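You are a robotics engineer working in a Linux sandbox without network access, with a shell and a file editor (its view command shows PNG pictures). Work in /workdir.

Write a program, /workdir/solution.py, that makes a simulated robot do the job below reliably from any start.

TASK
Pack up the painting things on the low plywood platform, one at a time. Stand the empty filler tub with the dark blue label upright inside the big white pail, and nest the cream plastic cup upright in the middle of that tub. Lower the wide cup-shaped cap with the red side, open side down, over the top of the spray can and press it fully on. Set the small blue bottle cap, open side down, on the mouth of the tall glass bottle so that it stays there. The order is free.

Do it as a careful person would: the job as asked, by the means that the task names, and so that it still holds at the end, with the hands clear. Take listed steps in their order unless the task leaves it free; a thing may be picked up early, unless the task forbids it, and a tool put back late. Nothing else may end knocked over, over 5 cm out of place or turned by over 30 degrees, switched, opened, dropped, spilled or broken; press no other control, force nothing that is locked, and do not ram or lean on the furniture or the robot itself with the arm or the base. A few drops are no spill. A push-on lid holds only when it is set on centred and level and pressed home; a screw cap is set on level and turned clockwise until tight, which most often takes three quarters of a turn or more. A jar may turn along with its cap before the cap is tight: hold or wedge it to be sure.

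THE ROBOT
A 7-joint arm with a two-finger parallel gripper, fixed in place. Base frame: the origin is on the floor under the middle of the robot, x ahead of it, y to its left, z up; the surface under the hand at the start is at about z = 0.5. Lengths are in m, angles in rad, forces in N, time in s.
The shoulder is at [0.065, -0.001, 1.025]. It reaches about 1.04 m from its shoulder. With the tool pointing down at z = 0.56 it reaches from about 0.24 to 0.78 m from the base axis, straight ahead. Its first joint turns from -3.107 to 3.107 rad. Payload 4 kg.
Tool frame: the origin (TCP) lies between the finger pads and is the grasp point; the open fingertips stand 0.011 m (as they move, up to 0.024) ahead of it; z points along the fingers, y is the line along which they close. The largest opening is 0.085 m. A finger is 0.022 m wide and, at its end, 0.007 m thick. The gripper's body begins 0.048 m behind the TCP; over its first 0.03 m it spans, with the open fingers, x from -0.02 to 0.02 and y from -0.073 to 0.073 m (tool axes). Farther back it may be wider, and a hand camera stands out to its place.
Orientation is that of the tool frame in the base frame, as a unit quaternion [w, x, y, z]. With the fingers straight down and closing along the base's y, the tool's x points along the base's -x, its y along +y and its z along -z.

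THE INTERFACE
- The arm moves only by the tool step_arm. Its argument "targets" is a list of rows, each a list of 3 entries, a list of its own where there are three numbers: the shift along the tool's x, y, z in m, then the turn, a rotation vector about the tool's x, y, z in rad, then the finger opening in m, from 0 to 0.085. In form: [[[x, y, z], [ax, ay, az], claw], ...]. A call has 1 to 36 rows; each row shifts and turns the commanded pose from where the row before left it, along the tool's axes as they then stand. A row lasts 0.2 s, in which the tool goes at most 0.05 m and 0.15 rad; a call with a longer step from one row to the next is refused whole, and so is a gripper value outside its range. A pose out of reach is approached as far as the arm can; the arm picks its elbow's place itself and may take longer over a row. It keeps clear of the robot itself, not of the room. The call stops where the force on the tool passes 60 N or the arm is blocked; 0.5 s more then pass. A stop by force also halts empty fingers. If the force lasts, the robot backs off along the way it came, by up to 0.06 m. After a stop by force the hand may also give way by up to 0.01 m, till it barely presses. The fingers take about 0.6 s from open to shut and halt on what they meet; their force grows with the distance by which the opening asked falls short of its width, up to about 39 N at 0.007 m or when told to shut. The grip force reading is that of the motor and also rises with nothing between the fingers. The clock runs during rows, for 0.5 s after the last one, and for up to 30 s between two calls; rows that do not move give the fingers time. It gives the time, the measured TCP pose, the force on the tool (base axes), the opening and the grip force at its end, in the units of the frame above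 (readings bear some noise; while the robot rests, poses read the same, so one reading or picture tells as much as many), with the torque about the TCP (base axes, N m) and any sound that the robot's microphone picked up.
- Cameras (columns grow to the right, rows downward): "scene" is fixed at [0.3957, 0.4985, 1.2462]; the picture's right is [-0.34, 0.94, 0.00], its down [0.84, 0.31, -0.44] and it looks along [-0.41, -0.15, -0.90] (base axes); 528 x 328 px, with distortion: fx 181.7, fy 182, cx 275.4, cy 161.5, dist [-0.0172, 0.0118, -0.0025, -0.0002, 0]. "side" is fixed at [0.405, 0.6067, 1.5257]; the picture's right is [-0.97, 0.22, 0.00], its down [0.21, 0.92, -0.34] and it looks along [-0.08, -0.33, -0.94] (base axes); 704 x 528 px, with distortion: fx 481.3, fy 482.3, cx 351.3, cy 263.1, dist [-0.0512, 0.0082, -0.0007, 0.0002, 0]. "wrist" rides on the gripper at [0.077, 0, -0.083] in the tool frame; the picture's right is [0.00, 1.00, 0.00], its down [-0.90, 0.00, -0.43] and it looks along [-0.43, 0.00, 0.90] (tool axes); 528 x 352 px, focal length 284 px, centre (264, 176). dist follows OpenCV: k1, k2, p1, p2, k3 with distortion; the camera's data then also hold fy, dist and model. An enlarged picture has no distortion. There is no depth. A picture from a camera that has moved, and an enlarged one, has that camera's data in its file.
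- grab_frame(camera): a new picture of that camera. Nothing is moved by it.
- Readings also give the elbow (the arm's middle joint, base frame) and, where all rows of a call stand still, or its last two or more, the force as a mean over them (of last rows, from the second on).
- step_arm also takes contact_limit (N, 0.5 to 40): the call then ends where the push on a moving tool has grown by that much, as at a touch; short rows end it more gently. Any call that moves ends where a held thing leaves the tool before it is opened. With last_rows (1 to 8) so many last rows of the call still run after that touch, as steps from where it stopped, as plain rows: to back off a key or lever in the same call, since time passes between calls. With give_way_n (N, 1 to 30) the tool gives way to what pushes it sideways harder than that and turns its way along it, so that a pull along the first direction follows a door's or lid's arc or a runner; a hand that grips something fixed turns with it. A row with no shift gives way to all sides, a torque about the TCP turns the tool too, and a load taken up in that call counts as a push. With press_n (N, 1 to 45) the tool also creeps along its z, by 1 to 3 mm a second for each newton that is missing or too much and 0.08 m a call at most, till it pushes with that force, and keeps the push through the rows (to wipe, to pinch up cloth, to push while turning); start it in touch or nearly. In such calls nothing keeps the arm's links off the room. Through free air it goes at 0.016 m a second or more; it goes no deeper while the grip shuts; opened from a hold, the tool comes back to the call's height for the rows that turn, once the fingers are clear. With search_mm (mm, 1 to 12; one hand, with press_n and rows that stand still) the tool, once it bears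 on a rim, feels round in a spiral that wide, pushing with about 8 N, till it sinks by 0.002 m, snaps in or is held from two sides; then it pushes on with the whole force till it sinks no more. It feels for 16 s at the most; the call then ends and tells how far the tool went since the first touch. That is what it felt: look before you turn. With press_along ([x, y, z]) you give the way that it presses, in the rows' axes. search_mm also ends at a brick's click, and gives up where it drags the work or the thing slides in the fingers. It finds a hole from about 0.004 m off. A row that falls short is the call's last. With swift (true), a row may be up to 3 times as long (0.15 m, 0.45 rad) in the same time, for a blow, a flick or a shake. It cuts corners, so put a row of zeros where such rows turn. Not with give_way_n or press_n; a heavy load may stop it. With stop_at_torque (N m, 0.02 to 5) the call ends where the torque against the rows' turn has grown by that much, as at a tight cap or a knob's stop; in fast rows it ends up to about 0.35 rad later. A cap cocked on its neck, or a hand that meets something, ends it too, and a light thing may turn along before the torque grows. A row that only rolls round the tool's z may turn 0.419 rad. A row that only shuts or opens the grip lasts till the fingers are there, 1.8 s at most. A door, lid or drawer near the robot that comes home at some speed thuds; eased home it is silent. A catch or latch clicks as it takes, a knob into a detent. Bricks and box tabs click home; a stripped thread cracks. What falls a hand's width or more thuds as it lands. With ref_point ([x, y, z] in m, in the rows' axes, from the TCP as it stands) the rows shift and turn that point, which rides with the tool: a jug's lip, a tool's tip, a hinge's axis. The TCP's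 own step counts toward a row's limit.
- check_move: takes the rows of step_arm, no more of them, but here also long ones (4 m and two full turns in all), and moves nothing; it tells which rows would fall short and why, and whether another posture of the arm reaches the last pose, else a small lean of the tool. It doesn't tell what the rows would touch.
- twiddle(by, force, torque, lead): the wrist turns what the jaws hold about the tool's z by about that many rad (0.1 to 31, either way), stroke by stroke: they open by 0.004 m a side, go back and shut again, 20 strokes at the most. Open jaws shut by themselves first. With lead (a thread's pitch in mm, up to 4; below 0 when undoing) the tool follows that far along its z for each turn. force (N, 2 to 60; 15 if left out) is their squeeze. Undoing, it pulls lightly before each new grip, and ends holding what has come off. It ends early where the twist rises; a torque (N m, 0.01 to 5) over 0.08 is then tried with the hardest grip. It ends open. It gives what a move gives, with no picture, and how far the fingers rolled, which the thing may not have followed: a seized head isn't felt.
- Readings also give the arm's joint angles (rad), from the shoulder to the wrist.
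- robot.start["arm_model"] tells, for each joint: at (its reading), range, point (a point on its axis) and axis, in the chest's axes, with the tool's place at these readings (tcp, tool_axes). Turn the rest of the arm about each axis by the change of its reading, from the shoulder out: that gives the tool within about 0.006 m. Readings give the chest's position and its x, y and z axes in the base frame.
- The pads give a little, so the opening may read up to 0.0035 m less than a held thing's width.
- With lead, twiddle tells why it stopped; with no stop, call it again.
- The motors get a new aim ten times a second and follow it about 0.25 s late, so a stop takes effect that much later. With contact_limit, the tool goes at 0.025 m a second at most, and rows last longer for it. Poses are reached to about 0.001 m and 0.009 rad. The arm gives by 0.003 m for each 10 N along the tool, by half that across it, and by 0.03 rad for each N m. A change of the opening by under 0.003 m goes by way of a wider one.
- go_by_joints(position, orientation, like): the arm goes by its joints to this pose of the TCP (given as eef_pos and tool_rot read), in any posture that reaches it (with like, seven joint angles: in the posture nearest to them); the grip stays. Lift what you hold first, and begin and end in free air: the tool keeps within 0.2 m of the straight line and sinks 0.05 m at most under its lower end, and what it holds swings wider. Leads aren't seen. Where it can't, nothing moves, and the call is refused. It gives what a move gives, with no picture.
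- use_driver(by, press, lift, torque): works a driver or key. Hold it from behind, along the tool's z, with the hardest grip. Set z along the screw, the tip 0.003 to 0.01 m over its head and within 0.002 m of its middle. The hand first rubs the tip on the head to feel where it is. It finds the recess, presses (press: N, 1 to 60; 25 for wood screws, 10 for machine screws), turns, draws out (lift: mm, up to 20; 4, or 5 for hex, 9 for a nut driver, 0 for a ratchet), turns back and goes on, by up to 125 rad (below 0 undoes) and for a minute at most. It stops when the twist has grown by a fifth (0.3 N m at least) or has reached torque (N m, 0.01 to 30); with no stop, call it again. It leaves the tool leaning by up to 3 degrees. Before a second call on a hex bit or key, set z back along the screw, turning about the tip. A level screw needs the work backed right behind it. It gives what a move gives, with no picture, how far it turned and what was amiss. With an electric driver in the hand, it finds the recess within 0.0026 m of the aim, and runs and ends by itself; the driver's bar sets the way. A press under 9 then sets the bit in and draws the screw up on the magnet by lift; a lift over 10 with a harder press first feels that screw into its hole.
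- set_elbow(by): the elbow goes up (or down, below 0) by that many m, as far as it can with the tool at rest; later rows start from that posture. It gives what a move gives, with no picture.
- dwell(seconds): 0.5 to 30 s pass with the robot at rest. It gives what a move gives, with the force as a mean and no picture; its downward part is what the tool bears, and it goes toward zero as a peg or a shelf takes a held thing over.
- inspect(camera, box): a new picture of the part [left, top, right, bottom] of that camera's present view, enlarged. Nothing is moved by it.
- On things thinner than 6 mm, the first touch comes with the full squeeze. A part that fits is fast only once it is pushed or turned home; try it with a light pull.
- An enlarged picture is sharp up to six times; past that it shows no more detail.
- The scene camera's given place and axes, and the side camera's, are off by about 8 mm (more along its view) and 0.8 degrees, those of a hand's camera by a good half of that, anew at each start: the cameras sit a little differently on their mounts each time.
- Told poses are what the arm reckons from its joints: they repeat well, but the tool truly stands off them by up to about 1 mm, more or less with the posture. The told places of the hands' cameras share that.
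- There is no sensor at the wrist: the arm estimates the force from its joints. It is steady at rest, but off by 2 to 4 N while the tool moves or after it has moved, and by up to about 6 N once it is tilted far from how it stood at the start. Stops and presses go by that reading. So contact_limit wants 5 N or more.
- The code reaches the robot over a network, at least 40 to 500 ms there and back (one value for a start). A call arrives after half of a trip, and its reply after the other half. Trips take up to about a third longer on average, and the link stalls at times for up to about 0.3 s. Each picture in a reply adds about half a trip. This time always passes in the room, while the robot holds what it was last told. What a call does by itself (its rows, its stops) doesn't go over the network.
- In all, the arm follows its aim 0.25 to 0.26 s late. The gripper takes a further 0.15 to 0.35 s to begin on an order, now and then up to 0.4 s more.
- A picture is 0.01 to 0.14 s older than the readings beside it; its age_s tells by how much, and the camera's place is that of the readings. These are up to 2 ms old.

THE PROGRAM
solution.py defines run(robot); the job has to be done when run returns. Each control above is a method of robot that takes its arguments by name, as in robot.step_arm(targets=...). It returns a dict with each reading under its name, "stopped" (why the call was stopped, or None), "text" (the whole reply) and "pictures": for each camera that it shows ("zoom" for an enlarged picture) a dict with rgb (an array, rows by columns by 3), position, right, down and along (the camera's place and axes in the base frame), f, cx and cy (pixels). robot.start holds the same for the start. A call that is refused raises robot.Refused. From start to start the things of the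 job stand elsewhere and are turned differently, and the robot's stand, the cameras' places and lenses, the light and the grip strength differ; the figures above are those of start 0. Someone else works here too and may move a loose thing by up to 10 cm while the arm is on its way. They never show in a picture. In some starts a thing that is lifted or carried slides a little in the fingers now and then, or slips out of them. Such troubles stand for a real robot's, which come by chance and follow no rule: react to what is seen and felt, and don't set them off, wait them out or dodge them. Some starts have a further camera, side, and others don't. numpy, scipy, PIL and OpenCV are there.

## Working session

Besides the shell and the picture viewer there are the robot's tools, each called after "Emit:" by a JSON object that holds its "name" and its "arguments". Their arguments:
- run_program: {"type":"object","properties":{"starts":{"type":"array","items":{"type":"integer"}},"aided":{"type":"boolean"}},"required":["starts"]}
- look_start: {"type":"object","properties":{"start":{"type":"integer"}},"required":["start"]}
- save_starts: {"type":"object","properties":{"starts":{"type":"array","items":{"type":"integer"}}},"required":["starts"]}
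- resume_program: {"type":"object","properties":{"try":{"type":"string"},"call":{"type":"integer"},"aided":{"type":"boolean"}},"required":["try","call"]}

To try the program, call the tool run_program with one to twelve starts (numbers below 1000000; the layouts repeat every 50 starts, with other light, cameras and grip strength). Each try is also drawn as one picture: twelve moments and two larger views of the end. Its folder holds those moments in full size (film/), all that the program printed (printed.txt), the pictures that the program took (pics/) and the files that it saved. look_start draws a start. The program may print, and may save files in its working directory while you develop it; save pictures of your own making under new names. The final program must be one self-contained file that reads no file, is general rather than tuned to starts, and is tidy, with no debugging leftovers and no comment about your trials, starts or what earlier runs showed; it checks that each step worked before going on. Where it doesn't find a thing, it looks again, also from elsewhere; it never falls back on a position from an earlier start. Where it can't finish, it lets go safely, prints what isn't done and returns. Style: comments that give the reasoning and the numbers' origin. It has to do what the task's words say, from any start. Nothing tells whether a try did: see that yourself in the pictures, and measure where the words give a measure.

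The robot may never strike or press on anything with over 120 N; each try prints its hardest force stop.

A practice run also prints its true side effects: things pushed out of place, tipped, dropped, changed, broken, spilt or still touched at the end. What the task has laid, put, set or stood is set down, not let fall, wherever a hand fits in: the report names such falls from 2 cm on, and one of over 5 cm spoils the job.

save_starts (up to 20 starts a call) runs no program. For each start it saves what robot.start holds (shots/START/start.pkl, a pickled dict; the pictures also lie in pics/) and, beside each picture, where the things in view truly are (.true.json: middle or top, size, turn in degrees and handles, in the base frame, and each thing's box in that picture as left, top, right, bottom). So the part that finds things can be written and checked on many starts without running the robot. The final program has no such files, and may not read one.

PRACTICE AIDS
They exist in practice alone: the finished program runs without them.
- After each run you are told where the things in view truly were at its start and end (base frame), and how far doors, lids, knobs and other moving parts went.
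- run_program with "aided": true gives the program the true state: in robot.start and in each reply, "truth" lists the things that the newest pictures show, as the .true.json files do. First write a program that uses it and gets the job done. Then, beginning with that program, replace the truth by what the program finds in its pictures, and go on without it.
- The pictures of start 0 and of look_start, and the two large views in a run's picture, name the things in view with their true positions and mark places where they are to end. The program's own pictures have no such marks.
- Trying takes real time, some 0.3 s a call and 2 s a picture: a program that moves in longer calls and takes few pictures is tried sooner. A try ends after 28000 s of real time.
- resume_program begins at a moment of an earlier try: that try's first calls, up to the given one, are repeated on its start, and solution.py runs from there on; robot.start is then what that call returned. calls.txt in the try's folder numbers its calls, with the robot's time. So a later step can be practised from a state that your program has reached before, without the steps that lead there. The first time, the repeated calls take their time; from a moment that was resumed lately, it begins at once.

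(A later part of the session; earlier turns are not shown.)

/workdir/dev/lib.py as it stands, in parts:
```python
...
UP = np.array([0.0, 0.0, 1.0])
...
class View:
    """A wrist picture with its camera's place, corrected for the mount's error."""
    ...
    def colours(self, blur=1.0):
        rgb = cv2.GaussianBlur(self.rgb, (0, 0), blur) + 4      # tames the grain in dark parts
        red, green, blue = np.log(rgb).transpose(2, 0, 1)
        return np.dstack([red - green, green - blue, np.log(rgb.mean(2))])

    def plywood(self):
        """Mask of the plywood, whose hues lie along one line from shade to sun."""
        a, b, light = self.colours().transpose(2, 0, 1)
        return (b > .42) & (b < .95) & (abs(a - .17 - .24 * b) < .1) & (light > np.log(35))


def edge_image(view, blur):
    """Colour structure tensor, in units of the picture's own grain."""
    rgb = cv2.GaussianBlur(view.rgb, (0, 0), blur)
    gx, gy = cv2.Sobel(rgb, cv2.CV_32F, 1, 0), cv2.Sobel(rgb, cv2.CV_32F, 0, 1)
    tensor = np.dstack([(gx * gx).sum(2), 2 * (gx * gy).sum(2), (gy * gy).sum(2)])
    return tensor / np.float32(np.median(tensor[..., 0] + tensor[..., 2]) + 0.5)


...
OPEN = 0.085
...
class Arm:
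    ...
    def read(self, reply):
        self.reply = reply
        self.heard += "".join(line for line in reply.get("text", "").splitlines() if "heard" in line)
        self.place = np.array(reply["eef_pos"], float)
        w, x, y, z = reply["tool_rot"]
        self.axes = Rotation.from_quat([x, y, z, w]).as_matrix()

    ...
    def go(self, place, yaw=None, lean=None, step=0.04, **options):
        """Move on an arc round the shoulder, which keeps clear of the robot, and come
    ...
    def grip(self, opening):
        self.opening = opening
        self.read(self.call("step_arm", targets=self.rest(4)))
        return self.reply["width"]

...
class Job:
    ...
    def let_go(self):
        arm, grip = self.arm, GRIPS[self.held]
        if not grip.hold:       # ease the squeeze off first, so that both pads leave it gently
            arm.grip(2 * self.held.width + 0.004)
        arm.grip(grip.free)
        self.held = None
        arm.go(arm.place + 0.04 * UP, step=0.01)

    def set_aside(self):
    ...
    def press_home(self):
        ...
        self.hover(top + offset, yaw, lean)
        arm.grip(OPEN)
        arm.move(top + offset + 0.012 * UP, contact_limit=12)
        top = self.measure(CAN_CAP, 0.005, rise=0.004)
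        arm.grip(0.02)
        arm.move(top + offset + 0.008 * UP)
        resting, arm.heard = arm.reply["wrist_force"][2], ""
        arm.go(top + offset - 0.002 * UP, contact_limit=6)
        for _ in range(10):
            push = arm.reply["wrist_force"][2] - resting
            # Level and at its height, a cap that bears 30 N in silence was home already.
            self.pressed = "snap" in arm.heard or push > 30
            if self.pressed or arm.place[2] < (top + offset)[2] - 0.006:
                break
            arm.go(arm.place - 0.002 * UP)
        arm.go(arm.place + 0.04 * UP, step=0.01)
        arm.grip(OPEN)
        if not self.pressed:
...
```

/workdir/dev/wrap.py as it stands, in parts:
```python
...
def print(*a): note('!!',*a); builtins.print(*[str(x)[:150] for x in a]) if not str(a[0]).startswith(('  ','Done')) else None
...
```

Emit:
{"name": "save_starts", "arguments": {"starts": [120,121,122,123,124,125,126,127,128,129,150,151,152,153,154,155,156,157,158,159]}}

```text
shots/120: start.pkl, pics/000_scene.true.json, pics/000_wrist.true.json, pics/000_side.true.json
shots/121: start.pkl, pics/000_scene.true.json, pics/000_wrist.true.json, pics/000_side.true.json
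shots/122: start.pkl, pics/000_scene.true.json, pics/000_wrist.true.json, pics/000_side.true.json
shots/123: start.pkl, pics/000_scene.true.json, pics/000_wrist.true.json, pics/000_side.true.json
shots/124: start.pkl, pics/000_scene.true.json, pics/000_wrist.true.json, pics/000_side.true.json
shots/125: start.pkl, pics/000_scene.true.json, pics/000_wrist.true.json, pics/000_side.true.json
shots/126: start.pkl, pics/000_scene.true.json, pics/000_wrist.true.json, pics/000_side.true.json
shots/127: start.pkl, pics/000_scene.true.json, pics/000_wrist.true.json, pics/000_side.true.json
shots/128: start.pkl, pics/000_scene.true.json, pics/000_wrist.true.json, pics/000_side.true.json
shots/129: start.pkl, pics/000_scene.true.json, pics/000_wrist.true.json, pics/000_side.true.json
shots/150: start.pkl, pics/000_scene.true.json, pics/000_wrist.true.json, pics/000_side.true.json
shots/151: start.pkl, pics/000_scene.true.json, pics/000_wrist.true.json, pics/000_side.true.json
shots/152: start.pkl, pics/000_scene.true.json, pics/000_wrist.true.json, pics/000_side.true.json
shots/153: start.pkl, pics/000_scene.true.json, pics/000_wrist.true.json, pics/000_side.true.json
shots/154: start.pkl, pics/000_scene.true.json, pics/000_wrist.true.json, pics/000_side.true.json
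shots/155: start.pkl, pics/000_scene.true.json, pics/000_wrist.true.json, pics/000_side.true.json
shots/156: start.pkl, pics/000_scene.true.json, pics/000_wrist.true.json, pics/000_side.true.json
shots/157: start.pkl, pics/000_scene.true.json, pics/000_wrist.true.json, pics/000_side.true.json
shots/158: start.pkl, pics/000_scene.true.json, pics/000_wrist.true.json, pics/000_side.true.json
shots/159: start.pkl, pics/000_scene.true.json, pics/000_wrist.true.json, pics/000_side.true.json
```

Emit:
{"name": "save_starts", "arguments": {"starts": [160,161,162,163,164,165,166,167,168,169,170,171,172,173,174,175,176,177,178,179]}}

```text
shots/160: start.pkl, pics/000_scene.true.json, pics/000_wrist.true.json, pics/000_side.true.json
shots/161: start.pkl, pics/000_scene.true.json, pics/000_wrist.true.json, pics/000_side.true.json
shots/162: start.pkl, pics/000_scene.true.json, pics/000_wrist.true.json, pics/000_side.true.json
shots/163: start.pkl, pics/000_scene.true.json, pics/000_wrist.true.json, pics/000_side.true.json
shots/164: start.pkl, pics/000_scene.true.json, pics/000_wrist.true.json, pics/000_side.true.json
shots/165: start.pkl, pics/000_scene.true.json, pics/000_wrist.true.json, pics/000_side.true.json
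shots/166: start.pkl, pics/000_scene.true.json, pics/000_wrist.true.json, pics/000_side.true.json
shots/167: start.pkl, pics/000_scene.true.json, pics/000_wrist.true.json, pics/000_side.true.json
shots/168: start.pkl, pics/000_scene.true.json, pics/000_wrist.true.json, pics/000_side.true.json
shots/169: start.pkl, pics/000_scene.true.json, pics/000_wrist.true.json, pics/000_side.true.json
shots/170: start.pkl, pics/000_scene.true.json, pics/000_wrist.true.json, pics/000_side.true.json
shots/171: start.pkl, pics/000_scene.true.json, pics/000_wrist.true.json, pics/000_side.true.json
shots/172: start.pkl, pics/000_scene.true.json, pics/000_wrist.true.json, pics/000_side.true.json
shots/173: start.pkl, pics/000_scene.true.json, pics/000_wrist.true.json, pics/000_side.true.json
shots/174: start.pkl, pics/000_scene.true.json, pics/000_wrist.true.json, pics/000_side.true.json
shots/175: start.pkl, pics/000_scene.true.json, pics/000_wrist.true.json, pics/000_side.true.json
shots/176: start.pkl, pics/000_scene.true.json, pics/000_wrist.true.json, pics/000_side.true.json
shots/177: start.pkl, pics/000_scene.true.json, pics/000_wrist.true.json, pics/000_side.true.json
shots/178: start.pkl, pics/000_scene.true.json, pics/000_wrist.true.json, pics/000_side.true.json
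shots/179: start.pkl, pics/000_scene.true.json, pics/000_wrist.true.json, pics/000_side.true.json
```

Emit:
{"name": "save_starts", "arguments": {"starts": [200,201,202,203,204,205,206,207,208,209,210,211,212,213,214,215,216,217,218,219]}}

```text
shots/200: start.pkl, pics/000_scene.true.json, pics/000_wrist.true.json, pics/000_side.true.json
shots/201: start.pkl, pics/000_scene.true.json, pics/000_wrist.true.json, pics/000_side.true.json
shots/202: start.pkl, pics/000_scene.true.json, pics/000_wrist.true.json, pics/000_side.true.json
shots/203: start.pkl, pics/000_scene.true.json, pics/000_wrist.true.json, pics/000_side.true.json
shots/204: start.pkl, pics/000_scene.true.json, pics/000_wrist.true.json, pics/000_side.true.json
shots/205: start.pkl, pics/000_scene.true.json, pics/000_wrist.true.json, pics/000_side.true.json
shots/206: start.pkl, pics/000_scene.true.json, pics/000_wrist.true.json, pics/000_side.true.json
shots/207: start.pkl, pics/000_scene.true.json, pics/000_wrist.true.json, pics/000_side.true.json
shots/208: start.pkl, pics/000_scene.true.json, pics/000_wrist.true.json, pics/000_side.true.json
shots/209: start.pkl, pics/000_scene.true.json, pics/000_wrist.true.json, pics/000_side.true.json
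shots/210: start.pkl, pics/000_scene.true.json, pics/000_wrist.true.json, pics/000_side.true.json
shots/211: start.pkl, pics/000_scene.true.json, pics/000_wrist.true.json, pics/000_side.true.json
shots/212: start.pkl, pics/000_scene.true.json, pics/000_wrist.true.json, pics/000_side.true.json
shots/213: start.pkl, pics/000_scene.true.json, pics/000_wrist.true.json, pics/000_side.true.json
shots/214: start.pkl, pics/000_scene.true.json, pics/000_wrist.true.json, pics/000_side.true.json
shots/215: start.pkl, pics/000_scene.true.json, pics/000_wrist.true.json, pics/000_side.true.json
shots/216: start.pkl, pics/000_scene.true.json, pics/000_wrist.true.json, pics/000_side.true.json
shots/217: start.pkl, pics/000_scene.true.json, pics/000_wrist.true.json, pics/000_side.true.json
shots/218: start.pkl, pics/000_scene.true.json, pics/000_wrist.true.json, pics/000_side.true.json
shots/219: start.pkl, pics/000_scene.true.json, pics/000_wrist.true.json, pics/000_side.true.json
```

```bash
cd /workdir && python3 - <<'EOF'
import cv2,glob,numpy as np
ids=sorted(int(d.split('/')[1]) for d in glob.glob('shots/*') if int(d.split('/')[1])>=100)
im=[]
for i in ids:
    a=cv2.resize(cv2.imread(f'shots/{i}/pics/000_wrist.png'),(176,117),interpolation=cv2.INTER_AREA); cv2.putText(a,str(i),(2,12),0,.4,(0,0,255),1); im.append(a)
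while len(im)%10: im.append(im[0]*0)
cv2.imwrite('v/a.png',np.vstack([np.hstack(im[k:k+10]) for k in range(0,len(im),10)]))
EOF
```

```text
(no output)
```

View /workdir/v/a.png

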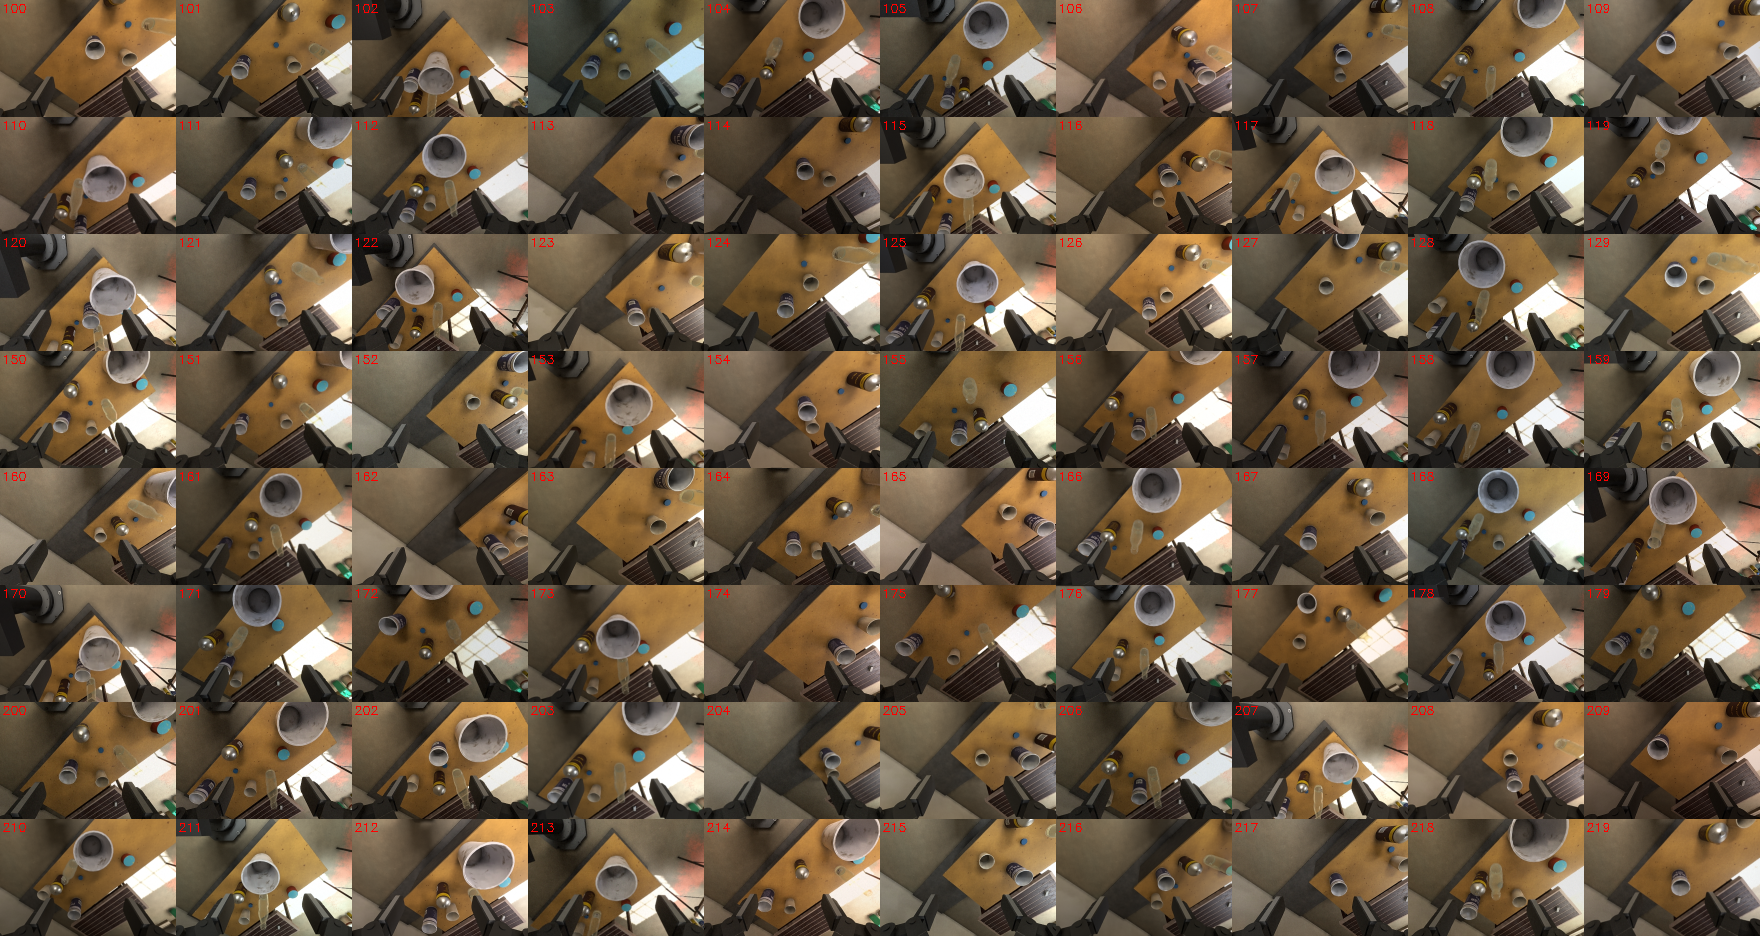

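```bash
cd /workdir && cat > dev/t32.py <<'EOF'
import glob,json,cv2,numpy as np
from lib import *
def load(f):
    j=json.load(open(f[:-4]+'.json')) if glob.glob(f[:-4]+'.json') else {}
    j['rgb']=cv2.imread(f)[...,::-1]; 
    for k,v in dict(f=284,cx=264,cy=176,position=[0,0,0],right=[1,0,0],down=[0,1,0],along=[0,0,1]).items(): j.setdefault(k,v)
    j['position']=np.array(j['position']); return View(j,np.zeros(6))
def stats(v):
    c=v.colours().reshape(-1,3); c=c[(c[:,2]>np.log(35))&(c[:,2]<np.log(235))]
    nb=np.percentile(c[:,1],20); y=c[c[:,1]>nb+.3]; g=c[c[:,1]<=nb+.15]
    if len(y)<10: return np.full(9,np.nan)
    m=np.median(y,0); n=np.median(g,0)
    return np.r_[m[:2],n[:2],m[:2]-n[:2],len(y)/1000,v.plywood().sum()/1000,m[2]]
if __name__=='__main__':
    np.set_printoptions(precision=2,suppress=True,linewidth=150)
    F=sorted(glob.glob('shots/*/pics/000_wrist.png')); S=np.array([stats(load(f)) for f in F])
    print('cols: wood a b, grey a b, diff a b, n, old n, light'); print(np.nanpercentile(S,[0,2,10,50,90,98,100],axis=0))
    for i in np.argsort(S[:,7]/S[:,6])[:10]: print(F[i][6:10],S[i])
    for f in sorted(glob.glob('runs/054_start103/pics/*wrist.png')): print(f[-13:-10],stats(load(f)))
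    F=[f for d in glob.glob('runs/04[015]_start*')+glob.glob('runs/054_start*') for f in sorted(glob.glob(d+'/pics/*wrist.png'))[2:]]; S=np.array([stats(load(f)) for f in F])
    print(len(F)); print(np.nanpercentile(S,[0,1,10,50,90,99,100],axis=0))
EOF
python3 dev/t32.py
```

```text
cols: wood a b, grey a b, diff a b, n, old n, light
[[ 0.15  0.5  -0.05  0.04  0.17  0.35 11.38  0.15  4.24]
 [ 0.22  0.52  0.04  0.08  0.18  0.38 22.11 19.49  4.31]
 [ 0.28  0.56  0.08  0.11  0.18  0.4  29.   28.3   4.4 ]
 [ 0.32  0.62  0.11  0.17  0.2   0.45 46.46 44.92  4.58]
 [ 0.36  0.68  0.15  0.22  0.22  0.52 59.34 59.24  4.74]
 [ 0.37  0.7   0.18  0.24  0.24  0.55 63.66 65.6   4.81]
 [ 0.4   0.7   0.21  0.29  0.24  0.57 65.75 66.16  4.87]]
103/ [ 0.15  0.52 -0.05  0.1   0.21  0.42 58.96  0.15  4.39]
168/ [ 0.2   0.51  0.01  0.11  0.19  0.4  46.16 29.95  4.71]
18/p [ 0.22  0.5   0.04  0.14  0.17  0.35 11.38  8.87  4.57]
178/ [ 0.3   0.56  0.1   0.1   0.21  0.46 45.83 41.03  4.53]
2/pi [ 0.29  0.54  0.1   0.12  0.19  0.42 35.64 32.16  4.77]
152/ [ 0.26  0.56  0.06  0.14  0.2   0.42 35.08 31.68  4.7 ]
120/ [ 0.32  0.66  0.08  0.1   0.24  0.56 27.01 24.71  4.67]
29/p [ 0.29  0.64  0.06  0.13  0.23  0.51 35.18 32.2   4.52]
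105/ [ 0.28  0.61  0.04  0.04  0.24  0.57 47.92 43.98  4.49]
14/p [ 0.3   0.56  0.11  0.14  0.19  0.41 46.93 43.21  4.6 ]
000 [ 0.15  0.52 -0.05  0.1   0.21  0.42 58.96  0.15  4.39]
001 [ 0.15  0.5  -0.05  0.1   0.2   0.4  58.46  0.17  4.6 ]
004 [ 0.15  0.51 -0.06  0.08  0.21  0.42 43.85  0.12  4.44]
006 [ 0.15  0.52 -0.06  0.09  0.21  0.43 48.74  0.1   4.53]
009 [ 0.16  0.54 -0.06  0.08  0.22  0.45 47.02  0.08  4.53]
011 [ 0.16  0.55 -0.08  0.07  0.24  0.48 33.13  0.14  4.42]
015 [ 0.17  0.57 -0.07  0.07  0.23  0.5  32.16  0.16  4.37]
017 [ 0.16  0.54 -0.05  0.09  0.21  0.45 58.05  0.12  4.44]
020 [ 0.16  0.55 -0.05  0.09  0.21  0.47 83.74  0.23  4.41]
022 [ 0.16  0.52 -0.06  0.07  0.22  0.44 71.46  0.13  4.38]
025 [ 0.15  0.47 -0.06  0.09  0.21  0.38 45.82  0.04  4.32]
1136
[[  0.15   0.47  -0.08  -0.01   0.17   0.37  26.87   0.04   4.11]
 [  0.22   0.53   0.02   0.07   0.18   0.38  29.24  26.14   4.19]
 [  0.29   0.57   0.08   0.13   0.19   0.41  34.57  34.32   4.31]
 [  0.31   0.62   0.11   0.18   0.2    0.44  48.2   48.1    4.53]
 [  0.37   0.67   0.17   0.22   0.22   0.48  67.    65.47   4.74]
 [  0.4    0.69   0.2    0.25   0.23   0.53  91.79  96.01   4.89]
 [  0.41   0.72   0.22   0.26   0.26   0.62 102.04 103.38   4.99]]
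```

```bash
cd /workdir && python3 - <<'EOF'
p='src/b_view.py'; s=open(p).read()
old=s[s.index("    def plywood(self):"):s.index("def edge_image(")]
new='''    def plywood(self):
        """Mask of the plywood. Under any cast it is what is yellower than the room's greys,
        by 0.35 to 0.6 in log G/B; its hues lie along one line from shade to sun."""
        a, b, light = self.colours().transpose(2, 0, 1)
        lit = (light > np.log(35)) & (light < np.log(235))      # neither black nor burnt out
        yellow = lit & (b > np.percentile(b[lit] if lit.any() else b, 20) + .3)
        if yellow.sum() < 2000:
            return np.zeros_like(lit)
        a, b = a - np.median(a[yellow]), b - np.median(b[yellow])
        return lit & (b > -.2) & (b < .33) & (abs(a - .24 * b) < .1)


'''
s=s.replace(old,new); open(p,'w').write(s)
p='src/h_job.py'; s=open(p).read()
old=s[s.index("        for _ in range(10):\n            push = arm.reply"):s.index("        arm.go(arm.place + 0.04 * UP, step=0.01)\n        arm.grip(OPEN)")]
new='''        for _ in range(12):
            push = arm.reply["wrist_force"][2] - resting
            # Level and at its height, a cap that bears 30 N in silence was home already.
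            self.pressed = push > (15 if "snap" in arm.heard else 30)
            if self.pressed or arm.place[2] < (top + offset)[2] - 0.006:
                break
            arm.go(arm.place - 0.002 * UP)
'''
s=s.replace(old,new); open(p,'w').write(s)
EOF
cp dev/lib.py dev/lib_prev.py; sh dev/build.sh dev/wrap.py; cat > dev/t33.py <<'EOF'
from t32 import *
import lib_prev
F=[f for d in glob.glob('runs/04[015]_start*')+glob.glob('runs/054_start*') for f in sorted(glob.glob(d+'/pics/*wrist.png'))[2::3]]
R=[]
for f in F:
    v=load(f); n=v.plywood(); o=lib_prev.View.plywood(v); R.append(((n&o).sum()/max((n|o).sum(),1),(n&~o).sum(),(o&~n).sum()))
R=np.array(R); print(len(R),np.percentile(R,[0,1,5,50,95,100],axis=0).round(2))
for i in np.argsort(R[:,0])[:8]: print(F[i],R[i].round(2))
EOF
python3 dev/t33.py
```

```text
400 [[0.0000e+00 0.0000e+00 0.0000e+00]
 [8.6000e-01 0.0000e+00 0.0000e+00]
 [9.3000e-01 1.0000e+00 2.0000e+00]
 [9.9000e-01 1.1850e+02 7.7000e+01]
 [1.0000e+00 3.1628e+03 1.1324e+03]
 [1.0000e+00 8.5805e+04 4.2520e+03]]
runs/054_start103/pics/004_wrist.png [    0. 44509.    55.]
runs/054_start103/pics/020_wrist.png [0.0000e+00 8.5805e+04 6.6000e+01]
runs/054_start103/pics/011_wrist.png [    0. 31413.    45.]
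runs/040_start18/pics/028_wrist.png [8.500e-01 5.901e+03 2.800e+01]
runs/040_start18/pics/004_wrist.png [8.600e-01 5.799e+03 3.100e+01]
runs/041_start61/pics/028_wrist.png [8.60e-01 5.58e+03 2.10e+01]
runs/041_start61/pics/004_wrist.png [8.600e-01 5.414e+03 2.500e+01]
runs/041_start61/pics/187_wrist.png [8.700e-01 5.598e+03 2.200e+01]
```

Emit:
{"name": "run_program", "arguments": {"starts": [103,168,155,152,204,104,174,119,162,120,105,106], "aided": true}}

```text
start 103: the program ran to its end; ended at 528 s after 251 calls; force stops 0; side effects: none; picture: runs/059_start103/film.png
truly, at the start (base frame, m): screw cap middle [0.588, 0.248, 0.507], turned -45.0 degrees; glass bottle middle [0.547, 0.433, 0.627], turned 30.0 degrees; spray paint can middle [0.498, 0.211, 0.586], turned -125.0 degrees; empty filler tub middle [0.662, 0.095, 0.567], turned -169.0 degrees; plastic cup middle [0.712, 0.281, 0.542], turned 148.0 degrees
truly, at the end (base frame, m): screw cap middle [0.547, 0.433, 0.751], turned 27.0 degrees; glass bottle middle [0.547, 0.433, 0.627], turned 30.0 degrees; spray paint can middle [0.498, 0.211, 0.586], turned -124.0 degrees; empty filler tub middle [0.248, 0.512, 0.571], turned -112.0 degrees; plastic cup middle [0.249, 0.513, 0.551], turned -164.0 degrees; spray can cap middle [0.498, 0.211, 0.669], turned -78.0 degrees
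Setback with the tub: the tub is not where it was.

start 168: the program ran to its end; ended at 557 s after 258 calls; force stops 0; side effects: none; picture: runs/059_start168/film.png
truly, at the start (base frame, m): screw cap middle [0.722, 0.169, 0.507], turned -45.0 degrees; glass bottle middle [0.618, 0.146, 0.627], turned 46.0 degrees; spray paint can middle [0.666, 0.068, 0.586], turned -61.0 degrees; empty filler tub middle [0.81, 0.008, 0.567], turned -152.0 degrees; white pot top [0.45, 0.262, 0.504], turned 136.0 degrees; plastic cup middle [0.78, 0.269, 0.542], turned -112.0 degrees; white pail middle [0.45, 0.262, 0.6], turned 136.0 degrees
truly, at the end (base frame, m): screw cap middle [0.618, 0.146, 0.751], turned -90.0 degrees; glass bottle middle [0.618, 0.146, 0.627], turned 46.0 degrees; spray paint can middle [0.666, 0.068, 0.586], turned -61.0 degrees; empty filler tub middle [0.45, 0.262, 0.571], turned -121.0 degrees; white pot top [0.45, 0.262, 0.504], turned 136.0 degrees; plastic cup middle [0.451, 0.263, 0.551], turned -96.0 degrees; spray can cap middle [0.666, 0.068, 0.669], turned -94.0 degrees; white pail middle [0.45, 0.262, 0.6], turned 136.0 degrees

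start 155: the program ran to its end; ended at 417 s after 207 calls; force stops 0; side effects: none; picture: runs/059_start155/film.png
truly, at the start (base frame, m): screw cap middle [0.561, 0.188, 0.507], turned -45.0 degrees; glass bottle middle [0.408, 0.275, 0.627], turned 51.0 degrees; spray paint can middle [0.58, 0.329, 0.586], turned 85.0 degrees; empty filler tub middle [0.662, 0.22, 0.567], turned 171.0 degrees; white pot top [0.197, 0.415, 0.504], turned 154.0 degrees; plastic cup middle [0.675, 0.003, 0.542], turned -179.0 degrees; white pail middle [0.197, 0.415, 0.6], turned 154.0 degrees; spray can cap middle [0.434, 0.471, 0.525], turned -45.0 degrees
truly, at the end (base frame, m): screw cap middle [0.408, 0.275, 0.751], turned -27.0 degrees; glass bottle middle [0.408, 0.275, 0.627], turned 51.0 degrees; spray paint can middle [0.581, 0.329, 0.586], turned 85.0 degrees; empty filler tub middle [0.196, 0.415, 0.571], turned -133.0 degrees; white pot top [0.197, 0.415, 0.504], turned 154.0 degrees; plastic cup middle [0.196, 0.414, 0.552], turned -108.0 degrees; spray can cap middle [0.581, 0.329, 0.669], turned -65.0 degrees

start 152: the program ran to its end; ended at 448 s after 243 calls; force stops 0; side effects: none; picture: runs/059_start152/film.png
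truly, at the start (base frame, m): screw cap middle [0.555, 0.265, 0.507], turned -45.0 degrees; glass bottle middle [0.605, 0.341, 0.627], turned -134.0 degrees; spray paint can middle [0.625, 0.232, 0.586], turned -139.0 degrees; empty filler tub middle [0.448, 0.23, 0.567], turned 54.0 degrees; white pot top [0.359, 0.375, 0.504], turned -28.0 degrees; plastic cup middle [0.652, 0.071, 0.542], turned -102.0 degrees
truly, at the end (base frame, m): screw cap middle [0.605, 0.341, 0.751], turned -53.0 degrees; glass bottle middle [0.605, 0.341, 0.627], turned -134.0 degrees; spray paint can middle [0.625, 0.232, 0.586], turned -139.0 degrees; empty filler tub middle [0.357, 0.373, 0.571], turned 125.0 degrees; white pot top [0.359, 0.375, 0.504], turned -28.0 degrees; plastic cup middle [0.357, 0.375, 0.552], turned -55.0 degrees; spray can cap middle [0.625, 0.232, 0.669], turned -57.0 degrees; white pail middle [0.359, 0.375, 0.6], turned -28.0 degrees

start 204: the program ran to its end; ended at 477 s after 233 calls; force stops 0; side effects: none; picture: runs/059_start204/film.png
truly, at the start (base frame, m): screw cap middle [0.596, 0.224, 0.507], turned -45.0 degrees; glass bottle middle [0.392, 0.326, 0.627], turned 100.0 degrees; spray paint can middle [0.53, 0.272, 0.586], turned -33.0 degrees; empty filler tub middle [0.663, 0.03, 0.567], turned 112.0 degrees; plastic cup middle [0.785, 0.075, 0.542], turned -68.0 degrees
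truly, at the end (base frame, m): screw cap middle [0.392, 0.326, 0.751], turned -91.0 degrees; glass bottle middle [0.392, 0.326, 0.627], turned 100.0 degrees; spray paint can middle [0.531, 0.273, 0.586], turned -33.0 degrees; empty filler tub middle [0.247, 0.509, 0.571], turned 175.0 degrees; plastic cup middle [0.247, 0.511, 0.551], turned -5.0 degrees; spray can cap middle [0.531, 0.273, 0.669], turned -73.0 degrees

start 104: the program ran to its end; ended at 500 s after 231 calls; force stops 0; side effects: none; picture: runs/059_start104/film.png
truly, at the start (base frame, m): screw cap middle [0.596, 0.224, 0.507], turned -45.0 degrees; glass bottle middle [0.392, 0.326, 0.627], turned 100.0 degrees; spray paint can middle [0.53, 0.272, 0.586], turned -33.0 degrees; empty filler tub middle [0.663, 0.03, 0.567], turned 112.0 degrees; white pot top [0.246, 0.511, 0.504], turned -175.0 degrees; plastic cup middle [0.785, 0.075, 0.542], turned -68.0 degrees; white pail middle [0.246, 0.511, 0.6], turned -175.0 degrees
truly, at the end (base frame, m): screw cap middle [0.392, 0.326, 0.751], turned -91.0 degrees; glass bottle middle [0.392, 0.326, 0.627], turned 100.0 degrees; spray paint can middle [0.53, 0.272, 0.586], turned -32.0 degrees; empty filler tub middle [0.247, 0.511, 0.571], turned 175.0 degrees; plastic cup middle [0.246, 0.512, 0.552], turned -5.0 degrees; spray can cap middle [0.53, 0.272, 0.669], turned -66.0 degrees

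start 174: the program ran to its end; ended at 495 s after 245 calls; force stops 0; side effects: none; picture: runs/059_start174/film.png
truly, at the start (base frame, m): screw cap middle [0.52, 0.3, 0.507], turned -45.0 degrees; glass bottle middle [0.469, 0.468, 0.627], turned 28.0 degrees; spray paint can middle [0.367, 0.287, 0.586], turned 15.0 degrees; empty filler tub middle [0.73, 0.205, 0.567], turned -140.0 degrees; white pot top [0.266, 0.412, 0.504], turned 26.0 degrees; plastic cup middle [0.605, 0.33, 0.542], turned -169.0 degrees
truly, at the end (base frame, m): screw cap middle [0.469, 0.468, 0.751], turned -27.0 degrees; glass bottle middle [0.469, 0.468, 0.627], turned 28.0 degrees; spray paint can middle [0.367, 0.287, 0.586], turned 15.0 degrees; empty filler tub middle [0.265, 0.412, 0.571], turned -86.0 degrees; white pot top [0.266, 0.412, 0.504], turned 26.0 degrees; plastic cup middle [0.265, 0.413, 0.552], turned -138.0 degrees; spray can cap middle [0.367, 0.287, 0.669], turned -15.0 degrees; white pail middle [0.266, 0.412, 0.6], turned 26.0 degrees
Setback with the tub: the tub is not where it was.

start 119: the program ran to its end; ended at 434 s after 215 calls; force stops 0; side effects: none; picture: runs/059_start119/film.png
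truly, at the start (base frame, m): screw cap middle [0.435, 0.315, 0.507], turned -45.0 degrees; glass bottle middle [0.242, 0.4, 0.627], turned -66.0 degrees; spray paint can middle [0.405, 0.246, 0.586], turned -121.0 degrees; empty filler tub middle [0.624, 0.125, 0.567], turned -88.0 degrees; white pot top [0.109, 0.462, 0.504], turned -134.0 degrees; plastic cup middle [0.351, 0.364, 0.542], turned 123.0 degrees; white pail middle [0.109, 0.462, 0.6], turned -134.0 degrees
truly, at the end (base frame, m): screw cap middle [0.242, 0.4, 0.751], turned 83.0 degrees; glass bottle middle [0.242, 0.4, 0.627], turned -66.0 degrees; spray paint can middle [0.405, 0.246, 0.586], turned -121.0 degrees; empty filler tub middle [0.109, 0.463, 0.571], turned -26.0 degrees; plastic cup middle [0.109, 0.463, 0.552], turned 180.0 degrees; spray can cap middle [0.405, 0.246, 0.669], turned -77.0 degrees

start 162: the program ran to its end; ended at 892 s after 398 calls; force stops 0; side effects: spray can/cap tipped; spray can/cap on the floor; picture: runs/059_start162/film.png
truly, at the start (base frame, m): screw cap middle [0.694, 0.198, 0.507], turned -45.0 degrees; glass bottle middle [0.655, 0.344, 0.627], turned 46.0 degrees; spray paint can middle [0.623, 0.165, 0.586], turned 111.0 degrees; empty filler tub middle [0.812, 0.091, 0.567], turned 91.0 degrees; white pot top [0.435, 0.3, 0.504], turned 39.0 degrees; plastic cup middle [0.773, 0.222, 0.542], turned 128.0 degrees
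truly, at the end (base frame, m): screw cap middle [0.655, 0.344, 0.751], turned 94.0 degrees; glass bottle middle [0.655, 0.344, 0.627], turned 46.0 degrees; spray paint can middle [0.623, 0.165, 0.586], turned 111.0 degrees; empty filler tub middle [0.431, 0.296, 0.571], turned 130.0 degrees; white pot top [0.435, 0.3, 0.504], turned 39.0 degrees; plastic cup middle [0.432, 0.296, 0.552], turned 156.0 degrees; white pail middle [0.435, 0.3, 0.6], turned 39.0 degrees
Setback with the cup: the cup is not where it was.
Setback with the spray can's cap: a move was cut short (stopped in row 10: the held thing left the tool; the commanded pose is now the measured one).
Setback with the spray can's cap: the spray can's cap is not to be seen on the spray can.
Setback with the spray can's cap: the spray can's cap is not to be seen on the spray can.
Setback with the spray can's cap: the spray can's cap is not where it was.
Setback with the spray can's cap: the spray can's cap is not to be seen on the spray can.
Setback with the spray can's cap: the spray can's cap is not to be seen on the spray can.
Setback with the spray can's cap: the spray can's cap is not where it was.
Setback with the spray can's cap: the spray can's cap is not to be seen on the spray can.
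NOT done: spray can's cap to spray can.

start 120: the program ran to its end; ended at 462 s after 219 calls; force stops 0; side effects: none; picture: runs/059_start120/film.png
truly, at the start (base frame, m): screw cap middle [0.477, 0.343, 0.507], turned -45.0 degrees; glass bottle middle [0.521, 0.482, 0.627], turned -32.0 degrees; spray paint can middle [0.542, 0.297, 0.586], turned -56.0 degrees; empty filler tub middle [0.357, 0.432, 0.567], turned -62.0 degrees; white pot top [0.186, 0.503, 0.504], turned 9.0 degrees; plastic cup middle [0.687, 0.161, 0.542], turned -1.0 degrees; white pail middle [0.186, 0.503, 0.6], turned 9.0 degrees
truly, at the end (base frame, m): screw cap middle [0.521, 0.482, 0.751], turned 90.0 degrees; glass bottle middle [0.521, 0.482, 0.627], turned -32.0 degrees; spray paint can middle [0.542, 0.298, 0.586], turned -56.0 degrees; empty filler tub middle [0.185, 0.5, 0.571], turned -41.0 degrees; white pot top [0.186, 0.503, 0.504], turned 9.0 degrees; plastic cup middle [0.186, 0.502, 0.551], turned 61.0 degrees; spray can cap middle [0.542, 0.298, 0.669], turned -71.0 degrees

start 105: the program ran to its end; ended at 445 s after 231 calls; force stops 0; side effects: none; picture: runs/059_start105/film.png
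truly, at the start (base frame, m): screw cap middle [0.561, 0.188, 0.507], turned -45.0 degrees; glass bottle middle [0.408, 0.275, 0.627], turned 51.0 degrees; spray paint can middle [0.581, 0.329, 0.586], turned 85.0 degrees; empty filler tub middle [0.663, 0.22, 0.567], turned 171.0 degrees; white pot top [0.197, 0.415, 0.504], turned 154.0 degrees; plastic cup middle [0.675, 0.003, 0.542], turned -179.0 degrees; white pail middle [0.197, 0.415, 0.6], turned 154.0 degrees
truly, at the end (base frame, m): screw cap middle [0.408, 0.275, 0.751], turned -41.0 degrees; glass bottle middle [0.408, 0.275, 0.627], turned 51.0 degrees; spray paint can middle [0.581, 0.329, 0.586], turned 85.0 degrees; empty filler tub middle [0.197, 0.417, 0.571], turned -133.0 degrees; plastic cup middle [0.198, 0.416, 0.552], turned -108.0 degrees; spray can cap middle [0.581, 0.329, 0.669], turned -80.0 degrees
Setback with the spray can's cap: a move was cut short (stopped in row 7: the held thing left the tool; the commanded pose is now the measured one).

start 106: the program ran to its end; ended at 560 s after 262 calls; force stops 0; side effects: none; picture: runs/059_start106/film.png
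truly, at the start (base frame, m): screw cap middle [0.677, 0.215, 0.507], turned -45.0 degrees; glass bottle middle [0.646, 0.344, 0.627], turned 129.0 degrees; spray paint can middle [0.551, 0.144, 0.586], turned 60.0 degrees; empty filler tub middle [0.738, 0.269, 0.567], turned 32.0 degrees; white pot top [0.297, 0.489, 0.504], turned 180.0 degrees; plastic cup middle [0.822, 0.058, 0.542], turned 42.0 degrees
truly, at the end (base frame, m): screw cap middle [0.646, 0.344, 0.751], turned -34.0 degrees; glass bottle middle [0.646, 0.344, 0.627], turned 129.0 degrees; spray paint can middle [0.551, 0.144, 0.586], turned 60.0 degrees; empty filler tub middle [0.299, 0.489, 0.571], turned 76.0 degrees; white pot top [0.298, 0.489, 0.504], turned 180.0 degrees; plastic cup middle [0.298, 0.488, 0.551], turned 102.0 degrees; spray can cap middle [0.551, 0.144, 0.669], turned -74.0 degrees
Setback with the tub: the tub is not where it was.
```

```bash
cd /workdir && for s in 162 105; do sed -n '/pick spray/,$p' runs/059_start$s/trace.txt | head -19 | cut -c1-215; echo; done; grep -n "pick spray" -A2 runs/059_start162/trace.txt | tail -7 | cut -c1-160
```

```text
> pick spray can's cap 0.767 0.0 0.0 call 213 t 503.0
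  #41 spray can's cap d[ 1.1 -1.9  0. ] tilt 0.0 sh 1.00 true err [0.1 0.3 1.1] tilt 0 w 0.0852 0.0
  #42 spray can's cap d[0.7 0.1 0. ] tilt 0.0 sh 0.60 true err [0.8 0.4 1.1] tilt 0 w 0.0852 0.0
  #43 spray can's cap* d[-1.  -0.6 -1.1] tilt 0.7 sh 0.99 true err [-1.3 -0.6  0.1] tilt 0 w 0.066 32.0
  #44 spray can's cap* d[-0.   0.  -0.1] tilt 0.7 sh 0.99 true err [-0.5 -0.9  0. ] tilt 0 w 0.066 31.8
> seat spray can's cap call 225 t 535.5
  call 226 step_arm stopped: stopped in row 10: the held thing left the tool; the command ['heard: thud, thud, thud, thud'] [0.5668, 0.4785, 0.8469] [0.4, 0.9, -0.6] 0.0 t 539.5
!! Setback with the spray can's cap: a move was cut short (stopped in row 10: the held thing left the tool; the commanded pose is now the measured one).
> let_go call 226 t 539.5
  left spray can's cap ([0.566, 0.48, 0.555], 0)
> survey call 229 t 546.8
  survey 5 ["spray can's cap MISSING"]
  survey 6 ["spray can's cap MISSING"]
> confirm spray can's cap call 248 t 581.9
  #45 spray can's cap* d[  4.6  -8.3 -29.3] tilt 9.1 sh 0.00 true err [  56.5 -325.8   86.2] tilt 0 w 0.0852 0.1
!! Setback with the spray can's cap: the spray can's cap is not to be seen on the spray can.
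> survey call 250 t 594.1
  survey 7 ["spray can's cap MISSING"]
  survey 8 ["spray can's cap MISSING"]

> pick spray can's cap 0.902 0.0 0.0 call 153 t 297.6
  #26 spray can's cap d[-2.1  2.6  0. ] tilt 0.0 sh 1.00 true err [0.8 1.8 1.2] tilt 0 w 0.0849 0.2
  #27 spray can's cap d[ 0.1 -0.1  0. ] tilt 0.0 sh 1.00 true err [0.9 1.7 1.2] tilt 0 w 0.0849 0.1
  #28 spray can's cap* d[-1.1  0.5 -0.3] tilt 0.9 sh 0.98 true err [-0.1  1.8  0.9] tilt 1 w 0.0655 24.0
  call 164 step_arm stopped: stopped in row 7: the held thing left the tool; the commande [] [0.4347, 0.4729, 0.5738] [-0.2, 0.6, -0.2] 0.0 t 325.8
!! Setback with the spray can's cap: a move was cut short (stopped in row 7: the held thing left the tool; the commanded pose is now the measured one).
> let_go call 164 t 325.8
  left spray can's cap ([0.416, 0.452, 0.525], 0)
> survey call 167 t 332.0
  survey 4 []
> pick spray can's cap 0.907 0.0 0.0 call 176 t 345.6
  #29 spray can's cap d[-2.6  0.9  0. ] tilt 0.0 sh 1.00 true err [0.6 1.5 1.2] tilt 0 w 0.0851 0.0
  #30 spray can's cap d[ 0.1 -0.   0. ] tilt 0.0 sh 0.93 true err [0.8 1.5 1.2] tilt 0 w 0.0851 0.0
  #31 spray can's cap* d[-0.6  0.2 -0.4] tilt 0.6 sh 0.98 true err [0.2 1.3 0.8] tilt 0 w 0.066 23.7
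  #32 spray can's cap* d[0.  0.5 0.2] tilt 0.6 sh 0.98 true err [0.8 1.4 0.7] tilt 0 w 0.066 23.6
> seat spray can's cap call 188 t 373.9
  #33 spray can d[-0.9 -2.1  0. ] tilt 0.0 sh 0.91 true err [0.  1.3 1.2] tilt 0 w 0.066 23.9
  #34 spray can d[0.5 0.  0. ] tilt 0.0 sh 0.88 true err [0.6 1.3 1.2] tilt 0 w 0.066 23.9
  #35 spray can's cap* d[-1.  -0.2 -0.9] tilt 0.8 sh 0.98 true err [0.2 1.4 0.7] tilt 0 w 0.066 24.1

118:> pick spray can's cap 0.268 0.0 0.0 call 296 t 688.2
119-  #50 spray can's cap d[ 7.3 12.6  0. ] tilt 0.0 sh 0.39 true err [  68.5 -313.    91.7] tilt 0 w 0.0852 0.0
120-!! Setback with the spray can's cap: the spray can's cap is not where it was.
--
148:> pick spray can's cap 0.268 0.0 0.0 call 374 t 843.4
149-  #59 spray can's cap d[ 7.5 11.8  0. ] tilt 0.0 sh 0.41 true err [  68.3 -313.7   90.2] tilt 0 w 0.0852 0.0
150-!! Setback with the spray can's cap: the spray can's cap is not where it was.
```

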